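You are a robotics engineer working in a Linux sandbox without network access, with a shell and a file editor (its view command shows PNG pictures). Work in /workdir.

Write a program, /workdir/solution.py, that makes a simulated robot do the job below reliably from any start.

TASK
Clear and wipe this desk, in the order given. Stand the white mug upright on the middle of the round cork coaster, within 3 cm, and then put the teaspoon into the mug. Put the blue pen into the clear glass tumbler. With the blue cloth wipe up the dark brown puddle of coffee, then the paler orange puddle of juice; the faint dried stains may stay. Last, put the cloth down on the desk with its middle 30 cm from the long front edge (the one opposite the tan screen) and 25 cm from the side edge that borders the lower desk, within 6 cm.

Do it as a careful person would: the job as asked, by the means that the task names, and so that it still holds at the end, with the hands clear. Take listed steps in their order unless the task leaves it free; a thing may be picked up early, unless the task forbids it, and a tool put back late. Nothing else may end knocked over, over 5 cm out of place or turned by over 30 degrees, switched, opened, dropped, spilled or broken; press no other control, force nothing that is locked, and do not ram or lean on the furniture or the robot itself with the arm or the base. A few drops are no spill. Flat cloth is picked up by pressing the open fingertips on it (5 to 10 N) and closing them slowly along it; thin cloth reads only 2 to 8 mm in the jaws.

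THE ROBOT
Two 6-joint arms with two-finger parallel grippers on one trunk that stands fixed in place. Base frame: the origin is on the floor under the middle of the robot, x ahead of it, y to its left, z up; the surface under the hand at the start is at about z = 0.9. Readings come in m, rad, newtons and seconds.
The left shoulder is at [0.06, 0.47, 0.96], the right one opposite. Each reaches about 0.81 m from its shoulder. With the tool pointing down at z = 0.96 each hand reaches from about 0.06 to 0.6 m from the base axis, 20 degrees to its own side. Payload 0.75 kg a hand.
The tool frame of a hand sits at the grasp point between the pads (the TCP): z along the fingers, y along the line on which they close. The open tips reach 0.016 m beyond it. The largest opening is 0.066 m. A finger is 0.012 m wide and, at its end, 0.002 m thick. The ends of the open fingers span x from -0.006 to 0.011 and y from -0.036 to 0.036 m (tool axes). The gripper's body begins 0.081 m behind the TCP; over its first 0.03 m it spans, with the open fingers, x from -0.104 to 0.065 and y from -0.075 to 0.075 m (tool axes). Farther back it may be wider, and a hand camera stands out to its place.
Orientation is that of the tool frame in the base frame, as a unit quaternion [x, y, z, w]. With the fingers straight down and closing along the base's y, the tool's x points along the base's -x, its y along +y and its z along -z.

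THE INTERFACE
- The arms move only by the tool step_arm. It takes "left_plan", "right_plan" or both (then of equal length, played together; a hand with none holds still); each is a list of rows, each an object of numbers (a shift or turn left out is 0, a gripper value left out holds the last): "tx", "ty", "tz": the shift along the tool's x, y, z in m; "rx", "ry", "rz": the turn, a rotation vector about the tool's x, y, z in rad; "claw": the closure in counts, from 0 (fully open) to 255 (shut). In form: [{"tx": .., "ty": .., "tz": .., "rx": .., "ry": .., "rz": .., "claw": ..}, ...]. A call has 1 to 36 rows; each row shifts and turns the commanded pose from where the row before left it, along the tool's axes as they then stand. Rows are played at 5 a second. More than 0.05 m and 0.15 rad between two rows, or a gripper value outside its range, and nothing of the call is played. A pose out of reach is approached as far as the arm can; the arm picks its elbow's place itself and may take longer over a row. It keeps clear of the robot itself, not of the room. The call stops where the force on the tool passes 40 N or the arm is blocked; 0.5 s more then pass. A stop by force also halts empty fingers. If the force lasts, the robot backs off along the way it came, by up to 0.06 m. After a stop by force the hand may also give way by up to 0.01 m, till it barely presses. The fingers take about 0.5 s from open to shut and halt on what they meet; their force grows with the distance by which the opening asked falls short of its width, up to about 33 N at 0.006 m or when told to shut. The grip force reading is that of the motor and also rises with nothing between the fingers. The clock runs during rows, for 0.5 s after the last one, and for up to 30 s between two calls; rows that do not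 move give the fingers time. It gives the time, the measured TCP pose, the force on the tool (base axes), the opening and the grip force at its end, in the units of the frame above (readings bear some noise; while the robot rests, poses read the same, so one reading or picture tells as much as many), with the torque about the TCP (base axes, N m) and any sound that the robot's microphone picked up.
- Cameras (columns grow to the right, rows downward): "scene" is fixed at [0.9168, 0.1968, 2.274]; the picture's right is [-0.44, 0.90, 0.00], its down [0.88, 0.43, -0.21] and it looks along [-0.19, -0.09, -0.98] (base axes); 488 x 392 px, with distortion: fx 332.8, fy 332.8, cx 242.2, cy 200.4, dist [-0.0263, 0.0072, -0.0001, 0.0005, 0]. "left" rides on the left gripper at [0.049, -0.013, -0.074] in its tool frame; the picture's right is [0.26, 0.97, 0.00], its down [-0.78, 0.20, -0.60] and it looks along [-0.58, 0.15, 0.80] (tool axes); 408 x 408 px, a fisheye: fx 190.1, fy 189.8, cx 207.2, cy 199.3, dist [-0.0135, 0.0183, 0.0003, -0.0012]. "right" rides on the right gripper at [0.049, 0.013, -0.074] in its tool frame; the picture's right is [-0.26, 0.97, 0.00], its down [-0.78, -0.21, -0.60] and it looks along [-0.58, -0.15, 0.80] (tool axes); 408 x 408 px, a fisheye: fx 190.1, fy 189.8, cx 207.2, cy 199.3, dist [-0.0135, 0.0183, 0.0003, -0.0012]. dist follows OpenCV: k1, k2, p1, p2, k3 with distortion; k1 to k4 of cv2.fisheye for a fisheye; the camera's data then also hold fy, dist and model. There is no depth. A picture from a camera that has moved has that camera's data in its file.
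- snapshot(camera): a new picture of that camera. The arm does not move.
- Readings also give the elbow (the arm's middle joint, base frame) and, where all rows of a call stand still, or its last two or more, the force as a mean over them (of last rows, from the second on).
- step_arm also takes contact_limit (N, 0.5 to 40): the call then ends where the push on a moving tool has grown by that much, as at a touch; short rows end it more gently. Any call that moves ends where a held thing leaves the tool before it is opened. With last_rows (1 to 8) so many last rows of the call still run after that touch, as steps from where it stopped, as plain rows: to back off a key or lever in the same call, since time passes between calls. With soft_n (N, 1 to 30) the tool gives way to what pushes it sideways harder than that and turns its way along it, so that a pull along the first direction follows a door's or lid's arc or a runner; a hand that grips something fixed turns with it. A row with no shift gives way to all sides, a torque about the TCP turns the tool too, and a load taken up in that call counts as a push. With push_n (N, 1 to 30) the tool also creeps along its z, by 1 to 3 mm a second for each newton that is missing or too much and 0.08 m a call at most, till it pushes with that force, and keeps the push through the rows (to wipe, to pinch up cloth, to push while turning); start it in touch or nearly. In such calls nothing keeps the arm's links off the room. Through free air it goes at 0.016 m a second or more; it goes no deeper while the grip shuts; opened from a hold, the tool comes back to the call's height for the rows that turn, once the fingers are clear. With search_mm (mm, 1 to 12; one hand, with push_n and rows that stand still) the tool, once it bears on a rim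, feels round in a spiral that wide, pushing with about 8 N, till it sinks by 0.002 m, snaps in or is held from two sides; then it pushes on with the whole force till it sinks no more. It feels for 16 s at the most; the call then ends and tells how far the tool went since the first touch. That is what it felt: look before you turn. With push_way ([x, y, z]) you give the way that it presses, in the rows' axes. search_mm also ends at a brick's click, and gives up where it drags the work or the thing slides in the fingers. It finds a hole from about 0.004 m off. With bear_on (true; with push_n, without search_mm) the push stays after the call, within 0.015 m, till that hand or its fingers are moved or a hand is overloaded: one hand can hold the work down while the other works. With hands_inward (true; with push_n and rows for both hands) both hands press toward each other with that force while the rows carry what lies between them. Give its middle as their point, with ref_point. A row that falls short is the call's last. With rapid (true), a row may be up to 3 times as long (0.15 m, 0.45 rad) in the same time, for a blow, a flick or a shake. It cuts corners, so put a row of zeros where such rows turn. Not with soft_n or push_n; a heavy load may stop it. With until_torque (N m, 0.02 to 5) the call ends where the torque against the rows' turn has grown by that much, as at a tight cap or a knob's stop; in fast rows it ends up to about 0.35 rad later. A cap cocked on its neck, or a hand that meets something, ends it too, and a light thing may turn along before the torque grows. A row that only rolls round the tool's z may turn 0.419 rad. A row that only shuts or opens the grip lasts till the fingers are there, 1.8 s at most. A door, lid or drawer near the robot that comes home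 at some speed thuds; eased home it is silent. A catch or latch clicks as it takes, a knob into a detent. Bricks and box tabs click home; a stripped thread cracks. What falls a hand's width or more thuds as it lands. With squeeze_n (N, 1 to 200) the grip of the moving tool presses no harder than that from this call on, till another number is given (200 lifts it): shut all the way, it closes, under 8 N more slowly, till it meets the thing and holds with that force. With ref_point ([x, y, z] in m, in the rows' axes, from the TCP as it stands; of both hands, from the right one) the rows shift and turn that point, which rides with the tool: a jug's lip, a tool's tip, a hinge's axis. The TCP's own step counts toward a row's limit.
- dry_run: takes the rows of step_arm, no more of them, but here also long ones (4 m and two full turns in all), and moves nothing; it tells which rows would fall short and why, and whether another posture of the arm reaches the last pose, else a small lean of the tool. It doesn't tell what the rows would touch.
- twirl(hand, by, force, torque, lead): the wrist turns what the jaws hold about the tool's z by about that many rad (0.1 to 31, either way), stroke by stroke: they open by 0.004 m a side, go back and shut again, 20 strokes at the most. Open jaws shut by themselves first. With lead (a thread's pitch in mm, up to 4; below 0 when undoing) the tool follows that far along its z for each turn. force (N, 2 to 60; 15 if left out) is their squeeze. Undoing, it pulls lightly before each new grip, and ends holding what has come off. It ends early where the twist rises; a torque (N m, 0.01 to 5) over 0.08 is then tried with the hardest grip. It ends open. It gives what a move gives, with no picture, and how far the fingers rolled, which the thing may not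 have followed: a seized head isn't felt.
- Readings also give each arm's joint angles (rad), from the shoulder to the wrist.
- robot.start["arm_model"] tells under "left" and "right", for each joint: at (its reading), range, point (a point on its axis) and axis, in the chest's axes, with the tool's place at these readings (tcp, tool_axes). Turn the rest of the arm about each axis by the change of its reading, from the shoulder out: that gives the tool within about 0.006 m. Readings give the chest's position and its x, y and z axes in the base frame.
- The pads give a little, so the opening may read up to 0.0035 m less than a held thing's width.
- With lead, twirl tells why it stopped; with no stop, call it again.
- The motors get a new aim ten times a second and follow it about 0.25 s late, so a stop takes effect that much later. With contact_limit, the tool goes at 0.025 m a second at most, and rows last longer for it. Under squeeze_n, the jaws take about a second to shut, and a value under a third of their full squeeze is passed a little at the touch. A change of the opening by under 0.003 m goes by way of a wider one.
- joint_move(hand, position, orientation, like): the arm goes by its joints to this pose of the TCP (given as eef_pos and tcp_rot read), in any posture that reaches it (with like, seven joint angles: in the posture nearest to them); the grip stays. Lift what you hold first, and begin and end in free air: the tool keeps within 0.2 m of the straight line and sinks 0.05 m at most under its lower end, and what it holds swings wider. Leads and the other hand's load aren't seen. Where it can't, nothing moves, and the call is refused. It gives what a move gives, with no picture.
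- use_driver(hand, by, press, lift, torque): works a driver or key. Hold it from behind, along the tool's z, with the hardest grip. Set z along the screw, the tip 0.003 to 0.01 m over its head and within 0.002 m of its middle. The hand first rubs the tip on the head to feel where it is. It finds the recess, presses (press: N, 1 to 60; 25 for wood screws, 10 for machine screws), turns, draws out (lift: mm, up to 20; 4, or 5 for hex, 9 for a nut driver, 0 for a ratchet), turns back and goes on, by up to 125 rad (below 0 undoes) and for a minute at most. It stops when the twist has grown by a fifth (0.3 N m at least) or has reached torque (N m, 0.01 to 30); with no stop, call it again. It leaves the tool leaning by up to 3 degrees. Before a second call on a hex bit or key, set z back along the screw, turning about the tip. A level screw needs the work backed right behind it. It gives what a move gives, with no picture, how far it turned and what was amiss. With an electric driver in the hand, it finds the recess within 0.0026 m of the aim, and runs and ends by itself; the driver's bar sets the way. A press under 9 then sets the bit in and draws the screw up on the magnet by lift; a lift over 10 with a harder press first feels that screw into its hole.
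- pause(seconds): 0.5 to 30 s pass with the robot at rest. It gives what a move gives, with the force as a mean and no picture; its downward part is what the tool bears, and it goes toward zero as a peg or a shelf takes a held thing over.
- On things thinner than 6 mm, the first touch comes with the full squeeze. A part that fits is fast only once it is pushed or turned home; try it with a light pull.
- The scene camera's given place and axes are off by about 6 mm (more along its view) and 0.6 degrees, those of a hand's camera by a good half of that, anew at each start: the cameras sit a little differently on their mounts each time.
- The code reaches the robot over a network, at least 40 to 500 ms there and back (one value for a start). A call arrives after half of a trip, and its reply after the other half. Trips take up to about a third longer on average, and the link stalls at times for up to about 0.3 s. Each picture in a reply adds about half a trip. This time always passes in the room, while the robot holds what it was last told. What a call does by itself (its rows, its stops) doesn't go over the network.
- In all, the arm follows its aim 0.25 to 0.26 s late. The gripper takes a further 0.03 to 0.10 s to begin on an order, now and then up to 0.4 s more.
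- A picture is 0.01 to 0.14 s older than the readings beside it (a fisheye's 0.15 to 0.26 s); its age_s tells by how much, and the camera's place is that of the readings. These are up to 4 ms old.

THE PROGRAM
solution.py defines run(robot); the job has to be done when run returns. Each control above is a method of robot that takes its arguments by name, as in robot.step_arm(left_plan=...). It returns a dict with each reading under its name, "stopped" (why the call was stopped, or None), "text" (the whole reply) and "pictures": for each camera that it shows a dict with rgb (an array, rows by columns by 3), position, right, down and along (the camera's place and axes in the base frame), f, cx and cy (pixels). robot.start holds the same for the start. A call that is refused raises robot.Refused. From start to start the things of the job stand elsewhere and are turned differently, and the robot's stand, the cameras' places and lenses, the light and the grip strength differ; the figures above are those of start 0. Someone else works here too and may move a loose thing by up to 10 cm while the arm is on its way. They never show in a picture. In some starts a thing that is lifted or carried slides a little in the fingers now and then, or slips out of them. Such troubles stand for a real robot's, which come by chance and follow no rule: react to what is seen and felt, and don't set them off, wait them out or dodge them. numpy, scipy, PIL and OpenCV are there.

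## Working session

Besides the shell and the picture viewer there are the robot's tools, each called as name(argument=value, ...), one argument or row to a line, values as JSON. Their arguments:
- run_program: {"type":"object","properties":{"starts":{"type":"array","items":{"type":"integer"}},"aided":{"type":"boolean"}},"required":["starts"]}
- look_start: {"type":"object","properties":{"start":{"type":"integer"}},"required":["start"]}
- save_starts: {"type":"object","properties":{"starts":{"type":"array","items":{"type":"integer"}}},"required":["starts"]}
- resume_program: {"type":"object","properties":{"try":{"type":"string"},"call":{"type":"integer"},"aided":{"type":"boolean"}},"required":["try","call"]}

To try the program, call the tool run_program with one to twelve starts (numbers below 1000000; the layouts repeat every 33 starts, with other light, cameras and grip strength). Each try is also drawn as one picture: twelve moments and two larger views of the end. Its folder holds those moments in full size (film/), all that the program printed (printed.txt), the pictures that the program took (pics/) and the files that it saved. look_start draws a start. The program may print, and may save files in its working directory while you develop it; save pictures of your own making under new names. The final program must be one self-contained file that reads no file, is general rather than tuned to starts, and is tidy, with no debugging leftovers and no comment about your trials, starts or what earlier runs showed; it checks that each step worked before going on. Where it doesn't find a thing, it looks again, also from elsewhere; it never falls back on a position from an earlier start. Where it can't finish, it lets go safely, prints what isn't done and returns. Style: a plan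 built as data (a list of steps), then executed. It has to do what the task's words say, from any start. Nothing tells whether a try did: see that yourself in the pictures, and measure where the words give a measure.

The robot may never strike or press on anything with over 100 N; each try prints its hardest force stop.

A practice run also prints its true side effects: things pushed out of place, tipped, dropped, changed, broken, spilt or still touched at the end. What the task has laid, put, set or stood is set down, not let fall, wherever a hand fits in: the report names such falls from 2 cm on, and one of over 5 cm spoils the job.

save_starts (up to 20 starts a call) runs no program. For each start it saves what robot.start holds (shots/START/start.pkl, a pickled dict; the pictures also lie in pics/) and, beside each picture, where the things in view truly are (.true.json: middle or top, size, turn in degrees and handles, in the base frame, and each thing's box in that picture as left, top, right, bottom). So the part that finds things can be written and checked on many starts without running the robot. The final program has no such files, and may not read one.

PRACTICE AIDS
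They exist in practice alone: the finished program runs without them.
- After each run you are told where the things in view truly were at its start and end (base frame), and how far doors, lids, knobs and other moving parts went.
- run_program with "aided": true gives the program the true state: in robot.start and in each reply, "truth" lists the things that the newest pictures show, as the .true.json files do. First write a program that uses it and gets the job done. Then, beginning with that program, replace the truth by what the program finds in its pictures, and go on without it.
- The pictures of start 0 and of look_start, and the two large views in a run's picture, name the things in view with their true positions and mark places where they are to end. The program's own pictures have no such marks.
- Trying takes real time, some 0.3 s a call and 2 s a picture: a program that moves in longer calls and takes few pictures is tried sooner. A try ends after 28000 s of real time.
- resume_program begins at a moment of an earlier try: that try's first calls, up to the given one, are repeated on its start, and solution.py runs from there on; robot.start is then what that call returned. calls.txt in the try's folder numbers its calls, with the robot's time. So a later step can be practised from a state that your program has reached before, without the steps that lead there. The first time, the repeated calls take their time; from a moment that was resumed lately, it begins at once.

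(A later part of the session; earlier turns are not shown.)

```bash
cd /workdir && wc -l src/*.py && cat src/j_cell.py src/k_skills.py src/l_plan.py
```

```text
  113 src/a_geom.py
   45 src/b_kin.py
  207 src/c_cam.py
   86 src/d_desk.py
  351 src/e_find.py
  157 src/f_arm.py
  156 src/g_calib.py
   78 src/h_room.py
  250 src/i_grips.py
   89 src/i_grips2.py
  193 src/j_cell.py
  235 src/k_skills.py
   66 src/l_plan.py
 2026 total
# ---------------------------------------------------------------------------------------------
# The robot with what it knows of the desk
# ---------------------------------------------------------------------------------------------
FOLDED = np.array([0.0, -0.55, 1.5, 0.0, 2.0, 0.0])
LOADS = {"mug": MUG_LOAD, "spoon": STICK_LOAD, "pen": STICK_LOAD, "cloth": CLOTH_LOAD}
SAME_PLACE = 0.012


class Cell:
    """`things` holds what the latest pictures show on the desk; `load` names what `grip` holds."""

    def __init__(self, robot):
        self.robot = robot
        self.arms = {side: Arm(robot, side) for side in SHOULDER}
        self.calibration = Calibration(self.arms, View(robot.start["pictures"]["scene"]).pose)
        self.desk, self.scene, self.things = None, None, {}
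        self.load, self.grip, self.prepared = None, None, False
        self.puddles, self.wiped, self.in_cups, self.doubted = {}, set(), {}, {}

    @property
    def arm(self):
        """The arm that is at work."""
        return self.arms[self.grip.side]

    def bear(self, name):
        self.load, self.arm.weight = name, MUG_WEIGHT if name == "mug" else 0.0

    def room(self, *without):
        return Room(self.desk, self.things, without)

    def load_points(self):
        return self.grip.held.apply(LOADS[self.load]) if self.load else None

    def scene_view(self):
        view = View(self.robot.snapshot(camera="scene")["pictures"]["scene"])
        view.pose = self.calibration.scene_pose()
        for arm in self.arms.values():
            hide_arm(view, arm.side, arm.q, arm.gap)
        return self.finish(view)

    def hand_view(self, arm, margin=5):
        view = View(self.robot.snapshot(camera=arm.side)["pictures"][arm.side])
        view.pose = arm.pose @ arm.mount
        hide_own_hand(view, arm.pose, arm.gap, margin)
        return self.finish(view)

    def finish(self, view):
        if self.load in ("spoon", "pen"):
            view.hide(self.arm.pose.apply(with_edges(self.load_points())), 8 if view.fisheye else 1)
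        return view.balance(self.desk)

    def carried(self):
        """The thing in the hand, where it is now."""
        pose = self.arm.pose @ self.grip.held
        return Thing(pose.p[:2], bearing(pose.R[:, 0]), base=pose.p[2])

    def travel(self, arm, q, gap=None, speed=0.22):
        path = self.room().route(arm.side, arm.q, q, max(arm.gap, gap or 0), self.load_points())
        arm.follow(path[1:], speed, gap, rest=1)

    def parking(self, side):
        """The folded posture that hides the least of the work from the scene camera."""
        eye = self.calibration.scene_pose().p
        spots = self.desk.place(*np.meshgrid(np.arange(-0.05, 0.9, 0.05), np.arange(-0.03, 0.36, 0.05)))

        def hidden(q):
            elbow, wrist, tool = chain(side, q)
            parts = np.vstack([np.linspace(elbow, wrist, 4), tool.apply([(0, 0, -0.1), (0, 0, 0)])])
            shadows = eye[:2] + (parts - eye)[:, :2] * ((DESK_Z - eye[2]) / (parts[:, 2:] - eye[2]))
            apart = np.linalg.norm(spots.reshape(-1, 1, 2) - shadows, axis=-1).min(1)
            return ramp(apart, 0.2, 0.08).sum() + 0.5 * abs(q[0] - 0.4)

        return min((np.r_[swing, FOLDED[1:]] for swing in np.arange(-1.0, 1.7, 0.2)), key=hidden)

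    def park(self, *arms):
        for arm in arms or sorted(self.arms.values(), key=lambda arm: arm.pose.p[2]):
            q = self.parking(arm.side)
            if np.abs(arm.q - q).max() > 0.25:
                self.travel(arm, q)

    def map_desk(self):
        self.scene.pose = self.calibration.scene_pose()
        desk = find_desk(self.scene)
        if desk is not None and (desk.corner_seen or not (self.desk and self.desk.corner_seen)):
            self.desk = desk
        if self.desk is not None:
            self.things, self.puddles = {}, {}
            self.note(self.scene.balance(self.desk))
        return self.desk is not None

    def note(self, view):
        """Add what a picture shows of the things that are not yet found."""
        gone = {*self.things, *self.in_cups, self.load, "puddles" if len(self.puddles) == 2 else None}
        self.things |= {name: puddle for name, puddle in self.puddles.items() if name not in self.wiped}
        found = find_things(view, self.desk, [name for name in SOUGHT if name not in gone], self.things)
        self.things = found | self.things
        self.puddles |= {name: self.things[name] for name in PUDDLES if name in self.things}
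        for cup in set(self.in_cups.values()) & set(self.things):
            self.things[cup].filled = True

    def survey(self):
        """Fold the arms away and look at the whole desk afresh."""
        self.park()
        self.scene, self.things = self.scene_view(), {}
        self.note(self.scene)

    def search(self, names):
        """Look for missing things again, with the arms elsewhere and through the hands' cameras."""
        self.note(self.scene_view())
        for arm in self.arms.values():
            for q in self.sighting_postures(arm, landmarks(self.desk, self.things), 4):
                if set(names) <= set(self.things):
                    break
                self.travel(arm, q, FULL_GAP)
                self.note(self.scene_view())
                self.note(self.hand_view(arm))
            self.park(arm)

    def glance(self, name):
        """A thing as it shows now, at or near its known place; None if it does not show."""
        known = self.things[name]
        others = {key: thing for key, thing in self.things.items() if key != name and
                  {key, name} != {"mug", "coaster"}}
        if self.load == "mug":
            others["mug"] = self.carried()
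        elsewhere = None
        for look in (partial(self.hand_view, self.arm), self.scene_view):
            seen = find_things(look(), self.desk, [name], others, known).get(name)
            if seen and same_place(name, seen, known):
                return known
            elsewhere = elsewhere or seen
        return elsewhere and replace(elsewhere, base=known.base, filled=known.filled)

    def sighting_postures(self, arm, outlines, count=6):
        """Varied postures from which the hand's camera sees much of the outlines."""
        points, _, kinds, _ = outlines
        swing = MIRROR[arm.side] * bearing(points.mean(0) - SHOULDER[arm.side])
        room, options = self.room(), []
        for q in np.random.default_rng(0).uniform((swing - 0.9, -0.6, 0.7, -0.9, 0.8, -1.7),
                                                  (swing + 0.9, 0.6, 2.2, 0.9, 2.0, 1.7), (2500, 6)):
            tool = forward(arm.side, q)
            if 1.08 < tool.p[2] < 1.24 and room.clearance(arm.side, q, FULL_GAP) > 0.07:
                rays = tool.inverse().apply(points) - arm.mount.p
                length = np.linalg.norm(rays, axis=1)
                shown = (rays @ unit((-0.1, 0, 1)) > 0.87 * length) * ramp(length, 0.75, 0.3)
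                options.append((np.sqrt(np.bincount(kinds, shown, 3)) @ (1.5, 1, 0.5), q))
        good = [q for _, q in sorted(options, key=lambda option: -option[0])[:60]]
        chosen = good[:1]
        while 0 < len(chosen) < count:
            chosen.append(max(good, key=lambda q: min(norm((q - c) * (2, 2, 1, 1, 1.5, 0.5)) for c in chosen)))
        return chosen

    def calibrate(self, arm):
        outlines, shots = landmarks(self.desk, self.things), []
        postures = self.sighting_postures(arm, outlines)
        while postures:
            postures.sort(key=lambda q: np.abs(q - arm.q).sum())
            self.travel(arm, postures.pop(0), FULL_GAP)
            shots.append((arm.reading, self.hand_view(arm, 10)))
        if shots:
            self.calibration.sight_fingers(arm.side, [view for _, view in shots], arm.gap)
            for reading, view in shots:
                self.calibration.sight(arm.side, reading, view, outlines, 8)
            self.calibration.solve()
            self.map_desk()
            self.park(arm)

    def find_the_desk(self):
        """Map the desk, swinging the folded arms about as long as it does not show."""
        for swing in (None, 0.9, -0.3, 0.3, 1.5, -0.9):
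            for arm in self.arms.values() if swing else ():
                arm.follow([np.r_[arm.q[0], FOLDED[1:]], np.r_[swing, FOLDED[1:]]], rest=1)
            self.scene = self.scene_view()
            if self.map_desk():
                return
        raise Setback("the desk is not in sight")

    def prepare(self):
        """Find the desk, and calibrate the cameras and the arms against each other."""
        self.find_the_desk()
        self.park()
        self.find_the_desk()
        for arm in sorted(self.arms.values(), key=lambda arm: norm(SHOULDER[arm.side][:2] - self.desk.corner)):
            self.calibrate(arm)
        self.survey()
        self.prepared = True


def same_place(name, seen, known):
    turned = abs(wrap(2 * (seen.angle - known.angle))) / 2 if name in ("pen", "spoon", "cloth") else 0.0
    return norm(seen.xy - known.xy) < SAME_PLACE * (2 if name == "cloth" else 1) and turned < 0.25


# ---------------------------------------------------------------------------------------------
# Handling things
# ---------------------------------------------------------------------------------------------
HELD_GAPS = {"mug": (0.002, 0.02), "spoon": (0.001, 0.02), "pen": (0.004, 0.02), "cloth": (0.002, 0.05)}


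def reach_for(cell, name, grip):
    """Bring the open hand over a thing and see that it is still there."""
    if grip is None:
        raise Setback(f"no way to take the {name} was found")
    cell.grip = grip
    cell.travel(cell.arm, joints_for(grip.side, backed_off(grip.grasp, *hover_of(name))), grip.gap)
    known, doubted = cell.things[name], cell.doubted.pop(name, None)
    if cell.glance(name) is not known and not (doubted and same_place(name, doubted, known)):
        cell.doubted[name] = known
        raise Setback(f"the {name} does not show where it was")
    return cell.arm


def hover_of(name):
    return (0.0, CLOTH_LIFT) if name == "cloth" else (0.03, 0.04)


def take(cell, name, lifted, steps=4):
    """Shut the jaws on a thing and lift it to that pose of the tool."""
    cell.arm.grip(0.0, steps)
    cell.bear(name)
    check_hold(cell)
    del cell.things[name]
    cell.arm.glide(lifted, 0.05)
    check_hold(cell)


def holds(cell):
    least, most = HELD_GAPS[cell.load]
    return least < cell.arm.gap < most


def check_hold(cell):
    if not holds(cell):
        raise Setback(f"the {cell.load} is not in the hand")


def carry(cell, end):
    """Take the load to this pose of the tool, no higher than it takes."""
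    arm, room, load, start = cell.arm, cell.room(), cell.load_points(), cell.arm.pose
    across = at_height(leftward(unit((end.p - start.p)[:2])), 0)
    middle = start.moved((end.p - start.p) / 2, turn_of(end.R @ start.R.T) / 2)
    detours = sorted(product((0, 0.03, 0.1, 0.14), (0, 0.05, -0.05, 0.1, -0.1)), key=lambda d: 2 * d[0] + abs(d[1]))
    for rise, aside in detours if cell.load in ("mug", "cloth") else ():
        corners = start, start.moved(rise * UP), middle.moved(rise * UP + aside * across), end.moved(rise * UP), end
        legs = [arm.line(a, b) for a, b in zip(corners, corners[1:])]
        if all(leg is not None for leg in legs):
            clear = [room.clearance(arm.side, q, arm.gap, load, touching=True) for q in np.vstack(legs)]
            if min(clear) > min(0.018, clear[0], clear[-1]) - 0.003:
                arm.follow(np.vstack(legs), 0.1, rest=1)
                break
    else:
        cell.travel(arm, joints_for(arm.side, end), speed=0.15)
    check_hold(cell)


def bring_to(cell, name, plan):
    """Carry the load over the thing of that name, wherever it shows by then. Gives the tool's
    poses over it and down at it."""
    poses = cell.grip.delivery
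    for _ in range(3):
        carry(cell, poses[0])
        known, seen, doubted = cell.things[name], cell.glance(name), cell.doubted.pop(name, None)
        if seen is known or (seen is None and doubted and same_place(name, doubted, known)):
            return poses
        if seen is None:
            cell.doubted[name] = known
            break
        cell.things[name] = seen
        cost, poses = plan(cell.room(), cell.grip, seen)
        if not np.isfinite(cost):
            break
    raise Setback(f"the {name} does not show where it was")


def lower(cell, down, way=-UP):
    """Bring the hand down till it or its load meets something."""
    cell.arm.glide(down.moved(-0.012 * way), 0.05)
    return cell.arm.touch(down, way)


def let_go(cell, gap, back, up):
    """Open the jaws and draw the hand back and up."""
    arm = cell.arm
    arm.grip(gap, 4)
    if cell.load in ("mug", "spoon", "pen") and cell.load not in cell.in_cups:
        cell.things[cell.load] = cell.carried()
    cell.bear(None)
    arm.withdraw(up * UP - back * arm.pose.R[:, 2], -0.05 * arm.pose.R[:, 2], up * UP)
    arm.withdraw(0.03 * (UP - arm.pose.R[:, 2]), -0.04 * arm.pose.R[:, 2])


def set_down(cell, over, down):
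    carry(cell, over)
    lower(cell, down)
    let_go(cell, cell.grip.gap, 0.03, 0.04)


def recover(cell):
    """Come to rest after a setback: put back what is held, open the hand and draw it clear."""
    if cell.grip is None:
        return
    arm, rest = cell.arm, cell.grip.rest
    if cell.load and holds(cell):
        lowest = arm.pose.apply(cell.load_points())[:, 2].min()
        upright_stick = cell.load in ("spoon", "pen") and abs((arm.pose @ cell.grip.held).R[2, 0]) > 0.7
        rise = DESK_Z + (MUG_HEIGHT + 0.03 if upright_stick else 0.03) - lowest
        if rise > 0.005:
            arm.withdraw(rise * UP)
        set_down(cell, raised(arm.side, rest, MUG_LIFT), rest)
    elif cell.load or arm.pose.p[2] < DESK_Z + LOOSE_HEIGHT:
        cell.bear(None)
        let_go(cell, max(arm.gap, cell.grip.gap), 0.03, 0.04)


# ---------------------------------------------------------------------------------------------
# The steps of the job, and how each is checked. A check gives None where it cannot tell.
# ---------------------------------------------------------------------------------------------
def stand_mug(cell):
    things = cell.things
    grip = plan_mug(cell.room("mug"), things["mug"], things["coaster"])
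    arm = reach_for(cell, "mug", grip)
    arm.glide(grip.grasp, 0.06)
    take(cell, "mug", raised(arm.side, grip.rest, MUG_LIFT))
    over, down = bring_to(cell, "coaster", stand_on)
    if not lower(cell, down, unit(down.p - over.p)):
        raise Setback("the mug did not come to stand")
    let_go(cell, MUG_GAP, 0.03, 0.04)
    cell.survey()


def mug_stands(cell):
    if {"mug", "coaster"} <= set(cell.things):
        mug, coaster = cell.things["mug"], cell.things["coaster"]
        off = norm(mug.xy + 0.006 * heading(mug.angle) - coaster.xy)
        if not 0.018 < off < 0.027:
            return off <= 0.018
    return None


def put_into(name, cup, cell):
    things = cell.things
    grip, direct = plan_stick(cell.room(name), things[name], things[cup], name == "pen",
                              free_spots(cell.desk, things, name))
    reach_for(cell, name, grip)
    lower(cell, grip.grasp)
    take(cell, name, backed_off(grip.grasp))
    if direct:
        over, down = bring_to(cell, cup, insert_into)
        lower(cell, down, unit(down.p - over.p))
        check_hold(cell)
        cell.hand_view(cell.arm), cell.scene_view()
        cell.in_cups[name], cell.things[cup].filled = cup, True
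        let_go(cell, 0.03, 0.05, 0.02)
        cell.hand_view(cell.arm)
    else:
        set_down(cell, *grip.delivery)
    cell.survey()


def stands_in(name, cell):
    return name in cell.in_cups


def hold_cloth(cell):
    """Pinch the cloth up across its middle, unless it is in the hand."""
    if cell.load != "cloth":
        grip = plan_cloth(cell.room("cloth"), cell.things, cell.desk.cloth_place)
        reach_for(cell, "cloth", grip)
        if not lower(cell, grip.grasp):
            raise Setback("the fingers did not meet the cloth")
        take(cell, "cloth", grip.grasp.moved(CLOTH_LIFT * UP), 10)
    return cell.arm


def wipe(name, cell):
    arm = hold_cloth(cell)
    cost, poses = scrub_over(cell.room(), cell.grip, cell.things, name)
    if not np.isfinite(cost):
        raise Setback(f"no way to wipe the {name} was found")
    carry(cell, poses[0])
    if not lower(cell, poses[1]):
        raise Setback("the cloth did not meet the desk")
    pressed = (forward(arm.side, arm.aim).p[2] - poses[1].p[2]) * UP
    legs = [arm.line(a.moved(pressed), b.moved(pressed)) for a, b in zip(poses[1:], poses[2:])]
    arm.follow(np.vstack([leg for leg in legs if leg is not None]), 0.06, free=False)
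    aside = poses[0].moved(0.05 * unit(poses[1].p - poses[2].p) + 0.03 * UP)
    arm.glide(poses[-1].moved(CLOTH_LIFT * UP), 0.1)
    check_hold(cell)
    if np.isfinite(strain(cell.room(), arm.side, [aside], arm.gap, cell.load_points())):
        arm.glide(aside, 0.1)
    if is_dry(cell.puddles[name], [cell.scene_view(), cell.hand_view(arm)]):
        cell.wiped.add(name)
        del cell.things[name]


def is_dry(puddle, views):
    """Whether the views show the puddle's place, and no wet patch at or around it."""
    grid = Grid.around(puddle.xy, 0.06, 0.002)
    shown, wet = np.zeros((2, *grid.xy.shape[:2]), bool)
    for view in views:
        tone, seen = view.top(grid)
        seen &= ~morph(tone[..., 1] < -0.15, cv2.MORPH_DILATE, 2) & (grid.distance(puddle.xy) < 0.06)
        shown |= seen
        wet |= seen & (blur(tone[..., 1], 1.5) > 0.1) & (tone[..., 0] > -1.3)
    return shown[grid.distance(puddle.xy) < 0.035].mean() > 0.8 and wet.sum() * grid.cell ** 2 < 2e-4


def is_wiped(name, cell):
    return name in cell.wiped


def lay_cloth(cell):
    arm = hold_cloth(cell)
    cost, poses = lay_at(cell.room(), cell.grip, cell.things, cell.desk.cloth_place)
    if not np.isfinite(cost):
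        raise Setback("no way to lay the cloth down was found")
    carry(cell, poses[0])
    arm.glide(poses[1].moved(0.006 * UP), 0.06)
    let_go(cell, CLOTH_RELEASE_GAP, 0.05, 0.015)
    cell.survey()


def cloth_lies(cell):
    if cell.load == "cloth" or len(cell.wiped) < len(PUDDLES):
        return False
    return norm(cell.things["cloth"].xy - cell.desk.cloth_place) < 0.045 if "cloth" in cell.things else None


# ---------------------------------------------------------------------------------------------
# The plan
# ---------------------------------------------------------------------------------------------
@dataclass(frozen=True)
class Step:
    words: str
    needs: tuple
    act: object
    check: object


PLAN = [
    Step("find the desk and calibrate", (), Cell.prepare, lambda cell: cell.prepared),
    Step("stand the mug on the coaster", ("mug", "coaster"), stand_mug, mug_stands),
    Step("put the teaspoon into the mug", ("spoon", "mug"),
         partial(put_into, "spoon", "mug"), partial(stands_in, "spoon")),
    Step("put the pen into the tumbler", ("pen", "tumbler"),
         partial(put_into, "pen", "tumbler"), partial(stands_in, "pen")),
    Step("wipe up the coffee", ("cloth", "coffee"), partial(wipe, "coffee"), partial(is_wiped, "coffee")),
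    Step("wipe up the juice", ("cloth", "juice"), partial(wipe, "juice"), partial(is_wiped, "juice")),
    Step("lay the cloth down at its place", ("cloth",), lay_cloth, cloth_lies),
]
ATTEMPTS = 8


def come_to_rest(cell):
    """Let go of everything safely, fold the arms away and look at the desk."""
    for _ in range(4):
        try:
            recover(cell)
            return cell.desk and cell.survey()
        except (Setback, cell.robot.Refused) as trouble:
            print(f"While letting go: {trouble}")


def execute(cell, plan):
    """Always work on the first step that is not seen to be done. Gives the steps left undone."""
    done, tries = {}, Counter()
    while True:
        done |= {step: verdict for step in plan if (verdict := step.check(cell)) is not None}
        undone = [step for step in plan if not done.get(step)]
        if not undone or tries[undone[0]] == ATTEMPTS:
            return undone
        step = undone[0]
        tries[step] += 1
        missing = [name for name in step.needs if name not in cell.things and name != cell.load]
        try:
            if cell.load and (missing or cell.load != "cloth" or "cloth" not in step.needs):
                come_to_rest(cell)
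            elif missing:
                cell.search(missing)
            else:
                step.act(cell)
        except (Setback, cell.robot.Refused) as trouble:
            print(f"While trying to {step.words}: {trouble}")
            come_to_rest(cell)


def run(robot):
    cell = Cell(robot)
    undone = execute(cell, PLAN)
    if undone:
        come_to_rest(cell)
        print("Not done: " + "; ".join(step.words for step in undone))
    else:
        print("The desk is cleared and wiped.")
```

```bash
cd /workdir && cat src/a_geom.py src/f_arm.py src/h_room.py
```

```text
"""Clear and wipe the desk: mug onto the coaster, spoon into the mug, pen into the tumbler,
wipe up the coffee and then the juice, and lay the cloth down at its place."""
from collections import Counter
from dataclasses import dataclass, field, replace
from functools import cache, partial
from itertools import product

import cv2
import numpy as np
from scipy.spatial.transform import Rotation

# ---------------------------------------------------------------------------------------------
# Sizes (m) and weights (N)
# ---------------------------------------------------------------------------------------------
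DESK_Z = 0.9
MUG_RADIUS, MUG_HEIGHT, MUG_WALL = 0.039, 0.095, 0.004
MUG_WEIGHT = 3.3
GLASS_RADIUS, GLASS_HEIGHT = 0.039, 0.092
COASTER_RADIUS, COASTER_HEIGHT = 0.05, 0.006
STICK_LENGTH = 0.141
CLOTH_FROM_FRONT, CLOTH_FROM_SIDE = 0.30, 0.25
PUDDLES = ("coffee", "juice")

TIP = 0.016
FULL_GAP = 0.066
UP = np.array([0.0, 0.0, 1.0])


# ---------------------------------------------------------------------------------------------
# Geometry
# ---------------------------------------------------------------------------------------------
def rotation(vector):
    return Rotation.from_rotvec(vector).as_matrix()


def turn_of(matrix):
    return Rotation.from_matrix(matrix).as_rotvec()


def about_x(angle):
    c, s = np.cos(angle), np.sin(angle)
    return np.array([[1, 0, 0], [0, c, -s], [0, s, c]])


def about_y(angle):
    c, s = np.cos(angle), np.sin(angle)
    return np.array([[c, 0, s], [0, 1, 0], [-s, 0, c]])


def about_z(angle):
    c, s = np.cos(angle), np.sin(angle)
    return np.array([[c, -s, 0], [s, c, 0], [0, 0, 1]])


def norm(vector):
    return float(np.linalg.norm(vector))


def unit(vector):
    return np.asarray(vector, float) / max(norm(vector), 1e-9)


def heading(angle):
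    return np.array([np.cos(angle), np.sin(angle)])


def bearing(vector):
    return float(np.arctan2(vector[1], vector[0]))


def leftward(vector):
    return np.array([-vector[1], vector[0]])


def wrap(angle):
    return (angle + np.pi) % (2 * np.pi) - np.pi


def at_height(xy, z):
    """Points of the plane (last axis: x, y) as points in space."""
    xy = np.asarray(xy, float)[..., :2]
    return np.concatenate([xy, np.full(xy.shape[:-1] + (1,), float(z))], -1)


def circle(count):
    return heading(np.arange(count) * 2 * np.pi / count).T


def to_segment(points, a, b):
    """Distance of points from the segment from a to b."""
    along = np.clip((points - a) @ (b - a) / max(norm(b - a) ** 2, 1e-12), 0, 1)
    return np.linalg.norm(points - a - np.asarray(along)[..., None] * (b - a), axis=-1)


@dataclass
class Pose:
    p: np.ndarray
    R: np.ndarray

    def __matmul__(self, other):
        return Pose(self.p + self.R @ other.p, self.R @ other.R)

    def inverse(self):
        return Pose(-self.R.T @ self.p, self.R.T)

    def apply(self, points):
        return np.asarray(points, float) @ self.R.T + self.p

    def moved(self, shift, turn=(0, 0, 0)):
        """Shifted, and turned about its own origin, both along the base's axes."""
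        return Pose(self.p + shift, rotation(turn) @ self.R)


# ---------------------------------------------------------------------------------------------
# Moving an arm
# ---------------------------------------------------------------------------------------------
class Setback(Exception):
    """A step did not work out; the desk has to be looked at again."""


def joint_lag(q, rising, weight):
    """How far each joint's reading stays from its command after moving up or down its scale,
    by friction and under the weight (N) in the hand."""
    own = 4.4 * np.sin(q[1] + UPPER_ARM_KINK) + 4.2 * np.sin(q[1] + q[2])
    extra = weight * (UPPER_ARM * np.sin(q[1] + UPPER_ARM_KINK) + FOREARM * np.sin(q[1] + q[2]) +
                      HAND * np.sin(q[1] + q[2] + q[4]))
    when_rising = np.array([-0.002, 0.002 + 0.0055 * extra, -0.002 + 0.001 * weight, -0.004, -0.002, -0.003])
    when_falling = np.array([0.003, 0.006 + 0.0047 * own + 0.01 * extra, 0.012 + 0.001 * weight, 0.003, 0.005, 0.003])
    return np.where(rising, when_rising, when_falling)


class Arm:
    """One arm. Poses and joint angles given to it are true ones: it takes off the calibrated
    joint offsets and leads each joint by what friction will hold back."""

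    def __init__(self, robot, side):
        self.robot, self.side = robot, side
        self.offsets = np.zeros(6)
        self.take(robot.start)
        self.command = forward(side, self.reading)
        self.mount = self.command.inverse() @ View(robot.start["pictures"][side]).pose
        self.rising = np.ones(6, bool)
        self.trim = np.zeros((2, 6))
        self.lead = np.zeros(6)
        self.weight = 0.0
        self.in_step = False
        self.aim = self.q

    def take(self, reply):
        self.reading = np.delete(np.array(reply[f"{self.side}_joint angles"], float), 2)
        self.gap = reply[f"{self.side}_finger_gap"]
        self.force = np.array(reply.get(f"{self.side}_mean force") or reply[f"{self.side}_contact_force"])

    @property
    def q(self):
        return self.reading + self.offsets

    @property
    def pose(self):
        return forward(self.side, self.q)

    def send(self, rows, **options):
        for first in range(0, len(rows), 36):
            reply = self.robot.step_arm(**{f"{self.side}_plan": rows[first:first + 36]}, **options)
            self.take(reply)
            if reply["stopped"] or "out of reach" in reply["text"]:
                self.command, self.aim = forward(self.side, self.reading), self.q
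                self.lead, self.in_step = np.zeros(6), False
                raise Setback(f"the {self.side} arm stopped: {reply['stopped'] or 'out of reach'}")

    def fall_in_step(self):
        """Give the controller an absolute pose, so that its command is known again."""
        if self.in_step:
            return
        pose = forward(self.side, self.reading)
        self.take(self.robot.joint_move(hand=self.side, position=pose.p.tolist(),
                                        orientation=Rotation.from_matrix(pose.R).as_quat().tolist(),
                                        like=np.insert(self.reading, 2, 0.0).tolist()))
        self.command, self.lead, self.aim, self.in_step = pose, np.zeros(6), self.q, True

    def rows_to(self, target):
        """Rows that take the command to this pose."""
        step = self.command.inverse() @ target
        turn = turn_of(step.R)
        count = int(max(norm(step.p) / 0.049, norm(turn) / 0.148)) + 1
        self.command = target
        return [dict(zip(("tx", "ty", "tz", "rx", "ry", "rz"), map(float, (
            *rotation(turn * i / count).T @ step.p / count, *turn / count)))) for i in range(count)]

    def follow(self, path, speed=0.2, gap=None, free=True, rest=0):
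        """Move along joint waypoints. `free` says that the tool touches nothing at the end."""
        self.fall_in_step()
        path = np.vstack([self.q if free else self.aim, path])
        poses = [forward(self.side, q) for q in path]
        effort = np.cumsum([0] + [max(norm(b.p - a.p), 0.33 * norm(turn_of(a.R.T @ b.R))) + 1e-9
                                  for a, b in zip(poses, poses[1:])])
        count = int(np.ceil(effort[-1] / (speed * 0.2)))
        pace = np.minimum(np.minimum(np.arange(count + 2), np.arange(count + 2)[::-1]) + 1, 3.0) \
            if count > 2 else np.ones(count)
        marks = np.cumsum(pace) / pace.sum() * effort[-1]
        rows, turning_point, asked = [], path[0].copy(), np.zeros(6, bool)
        for q in np.stack([np.interp(marks, effort, column) for column in path.T], 1):
            moved = np.abs(q - turning_point) > 0.003
            self.rising = np.where(moved, q > turning_point, self.rising)
            turning_point, asked = np.where(moved, q, turning_point), asked | moved
            lag = joint_lag(q, self.rising, self.weight) + np.where(self.rising, *self.trim)
            self.lead = np.where(asked, -lag, self.lead)
            order = np.clip(q - self.offsets + self.lead, JOINT_MIN - 0.01, JOINT_MAX)
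            rows += self.rows_to(forward(self.side, order))
        if gap is not None:
            rows[0]["claw"] = claw_for(gap)
        self.aim = path[-1]
        self.send(rows + [{"tx": 0.0}] * rest)
        if free:
            for row, direction in zip(self.trim, (self.rising, ~self.rising)):
                row += 0.7 * np.clip(self.q - self.aim, -0.015, 0.015) * (asked & direction)
            self.trim = np.clip(self.trim, -0.03, 0.03)

    def line(self, start, end):
        """Joint waypoints of a straight move; None where it leaves the reach."""
        turn = turn_of(end.R @ start.R.T)
        count = int(max(norm(end.p - start.p) / 0.01, norm(turn) / 0.05)) + 1
        path = [joints_for(self.side, start.moved((end.p - start.p) * s, turn * s))
                for s in np.arange(1, count + 1) / count]
        return None if any(q is None or not within_limits(q) for q in path) else np.array(path)

    def glide(self, end, speed=0.1, gap=None, free=True, rest=0):
        """Move in a straight line."""
        path = self.line(self.pose if free else forward(self.side, self.aim), end)
        if path is None:
            raise Setback(f"the {self.side} arm cannot reach that far")
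        self.follow(path, speed, gap, free, rest)

    def withdraw(self, *shifts):
        """Move by the first of these shifts that is within reach."""
        for shift in shifts:
            path = self.line(self.pose, self.pose.moved(shift))
            if path is not None:
                return self.follow(path, 0.07)

    def touch(self, pose, way=-UP, ease=True):
        """Go to a pose and on along the way, till the tool no longer follows or is pushed back.
        Tells whether it has met something; `ease` then takes the push off again."""
        friction = max(-self.force @ way, 6.5)
        for beyond in np.arange(0, 0.034, 0.003):
            before = self.pose.p
            self.glide(pose.moved(beyond * way), 0.03, free=False)
            short = (pose.p - self.pose.p) @ way + beyond
            stalled = (self.pose.p - before) @ way < 0.0012 and short > 0.004
            if stalled or (short > 0.0015 and -self.force @ way > friction + 6):
                if ease:
                    self.send(self.rows_to(self.command.moved(-min(short - 0.001, 0.004) * way)))
                return True
        return False

    def grip(self, gap, steps=1, rest=2, **options):
        """Open or shut the jaws to this gap, in so many rows."""
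        claws = np.linspace(claw_for(self.gap), claw_for(gap), steps + 1)[1:]
        self.send([{"claw": int(round(c))} for c in claws] + [{"tx": 0.0}] * rest, **options)


def claw_for(gap):
    return int(np.clip(round(255 * (1 - gap / FULL_GAP)), 0, 255))


def within_limits(q, margin=0.0):
    return bool(np.all(q >= JOINT_MIN + margin * np.array([1, 1, 0.2, 1, 1, 1])) and
                np.all(q <= JOINT_MAX - margin * np.array([1, 0.2, 1, 1, 0.5, 1])))


# ---------------------------------------------------------------------------------------------
# Keeping clear of the room
# ---------------------------------------------------------------------------------------------
BODY_POINTS = np.array([[x, y, z] for x, half_width, depths in (
    (-0.104, 0.025, (-0.09, -0.125)), (-0.065, 0.025, (-0.095, -0.13)), (-0.03, 0.072, (-0.078, -0.11)),
    (0.03, 0.072, (-0.078, -0.11)), (0.062, 0.022, (-0.068, -0.088)))
    for y in np.linspace(-half_width, half_width, 5) for z in depths])
LOOSE_HEIGHT = 0.15


def finger_points(gap):
    tip, root = np.split(FINGER_TIP, 2)
    shape = np.vstack([tip + share * (root - tip) for share in (0, 0.3, 0.65, 1)]) + (0, gap / 2, 0)
    return np.vstack([shape, shape * (1, -1, 1)])


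class Room:
    """The desk's top, its two screens, and upright posts that stand for the things on it."""

    def __init__(self, desk, things, without=()):
        self.desk, posts = desk, [(9.0, 9.0, 0.0, 0.0)]
        for name, thing in things.items():
            if name in without:
                continue
            if name in ("mug", "tumbler"):
                posts.append((*thing.xy, MUG_RADIUS, MUG_HEIGHT))
                if thing.filled:
                    posts.append((*thing.xy, 0.06, LOOSE_HEIGHT))
            if name == "mug":
                posts.append((*(thing.xy + 0.06 * heading(thing.angle)), 0.018, 0.085))
            elif name in ("pen", "spoon"):
                posts += [(*xy, 0.008, 0.012) for xy in np.linspace(*thing.ends(), 8)]
            elif name == "cloth":
                posts += [(*(xy + 0.02 * unit(thing.xy - xy)), 0.02, 0.03) for xy in thing.outline[::12]]
        self.posts = np.array(posts)

    def gaps(self, points):
        """How far points are from the screens and posts."""
        z = points[:, 2] - DESK_Z
        beside = np.linalg.norm(points[:, None, :2] - self.posts[:, :2], axis=-1) - self.posts[:, 2]
        above = z[:, None] - self.posts[:, 3]
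        posts = np.where(np.minimum(beside, above) > 0, np.hypot(beside, above), np.maximum(beside, above))
        side, front = self.desk.measure(points[:, :2])
        divider = np.linalg.norm(np.maximum([np.abs(side + 0.03) - 0.035, 0.42 - front, z - 0.18], 0), axis=0)
        return np.min([posts.min(1), divider, 0.75 - front, np.maximum(0.97 - side, z - 0.3)], 0)

    def clearance(self, side, q, gap, load=None, touching=False):
        """The least distance of an arm from the room. `load` holds points in tool axes;
        with `touching`, the fingers and the load may come down to the desk's top."""
        elbow, wrist, tool = chain(side, q)
        links = np.vstack([np.linspace(elbow, wrist, 7), tool.apply([(0, 0, -0.16)])])
        low = finger_points(gap) if load is None else np.vstack([finger_points(gap), load])
        points = np.vstack([links, tool.apply(BODY_POINTS), tool.apply(low)])
        heights = points[:, 2] - DESK_Z
        if touching:
            heights[-len(low):] = 1.0
        distances = np.minimum(self.gaps(points), heights)
        return float(min(distances[:len(links)].min() - 0.04, distances[len(links):].min()))

    def route(self, side, start, end, gap, load=None, margin=0.035):
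        """Joint waypoints from one posture to another, arched as high as it takes."""
        shares = np.linspace(0, 1, 25)
        ends = [self.clearance(side, q, gap, load) for q in (start, end)]
        wanted = np.minimum(margin, np.minimum(ends[0] + 0.1 * shares, ends[1] + 0.1 * shares[::-1]) - 0.003)
        best, best_slack = None, -np.inf
        for arch in (0.0, 0.08, 0.16, 0.3, 0.45, 0.6):
            path = start + shares[:, None] * (end - start)
            path[:, 1] -= arch * np.sin(np.pi * shares).clip(0) ** 0.6
            slack = min(self.clearance(side, q, gap, load) - least for q, least in zip(path, wanted))
            if slack >= 0:
                return path
            if slack > best_slack:
                best, best_slack = path, slack
        if best_slack < -0.5 * margin:
            raise Setback(f"no free way for the {side} arm")
        return best
```

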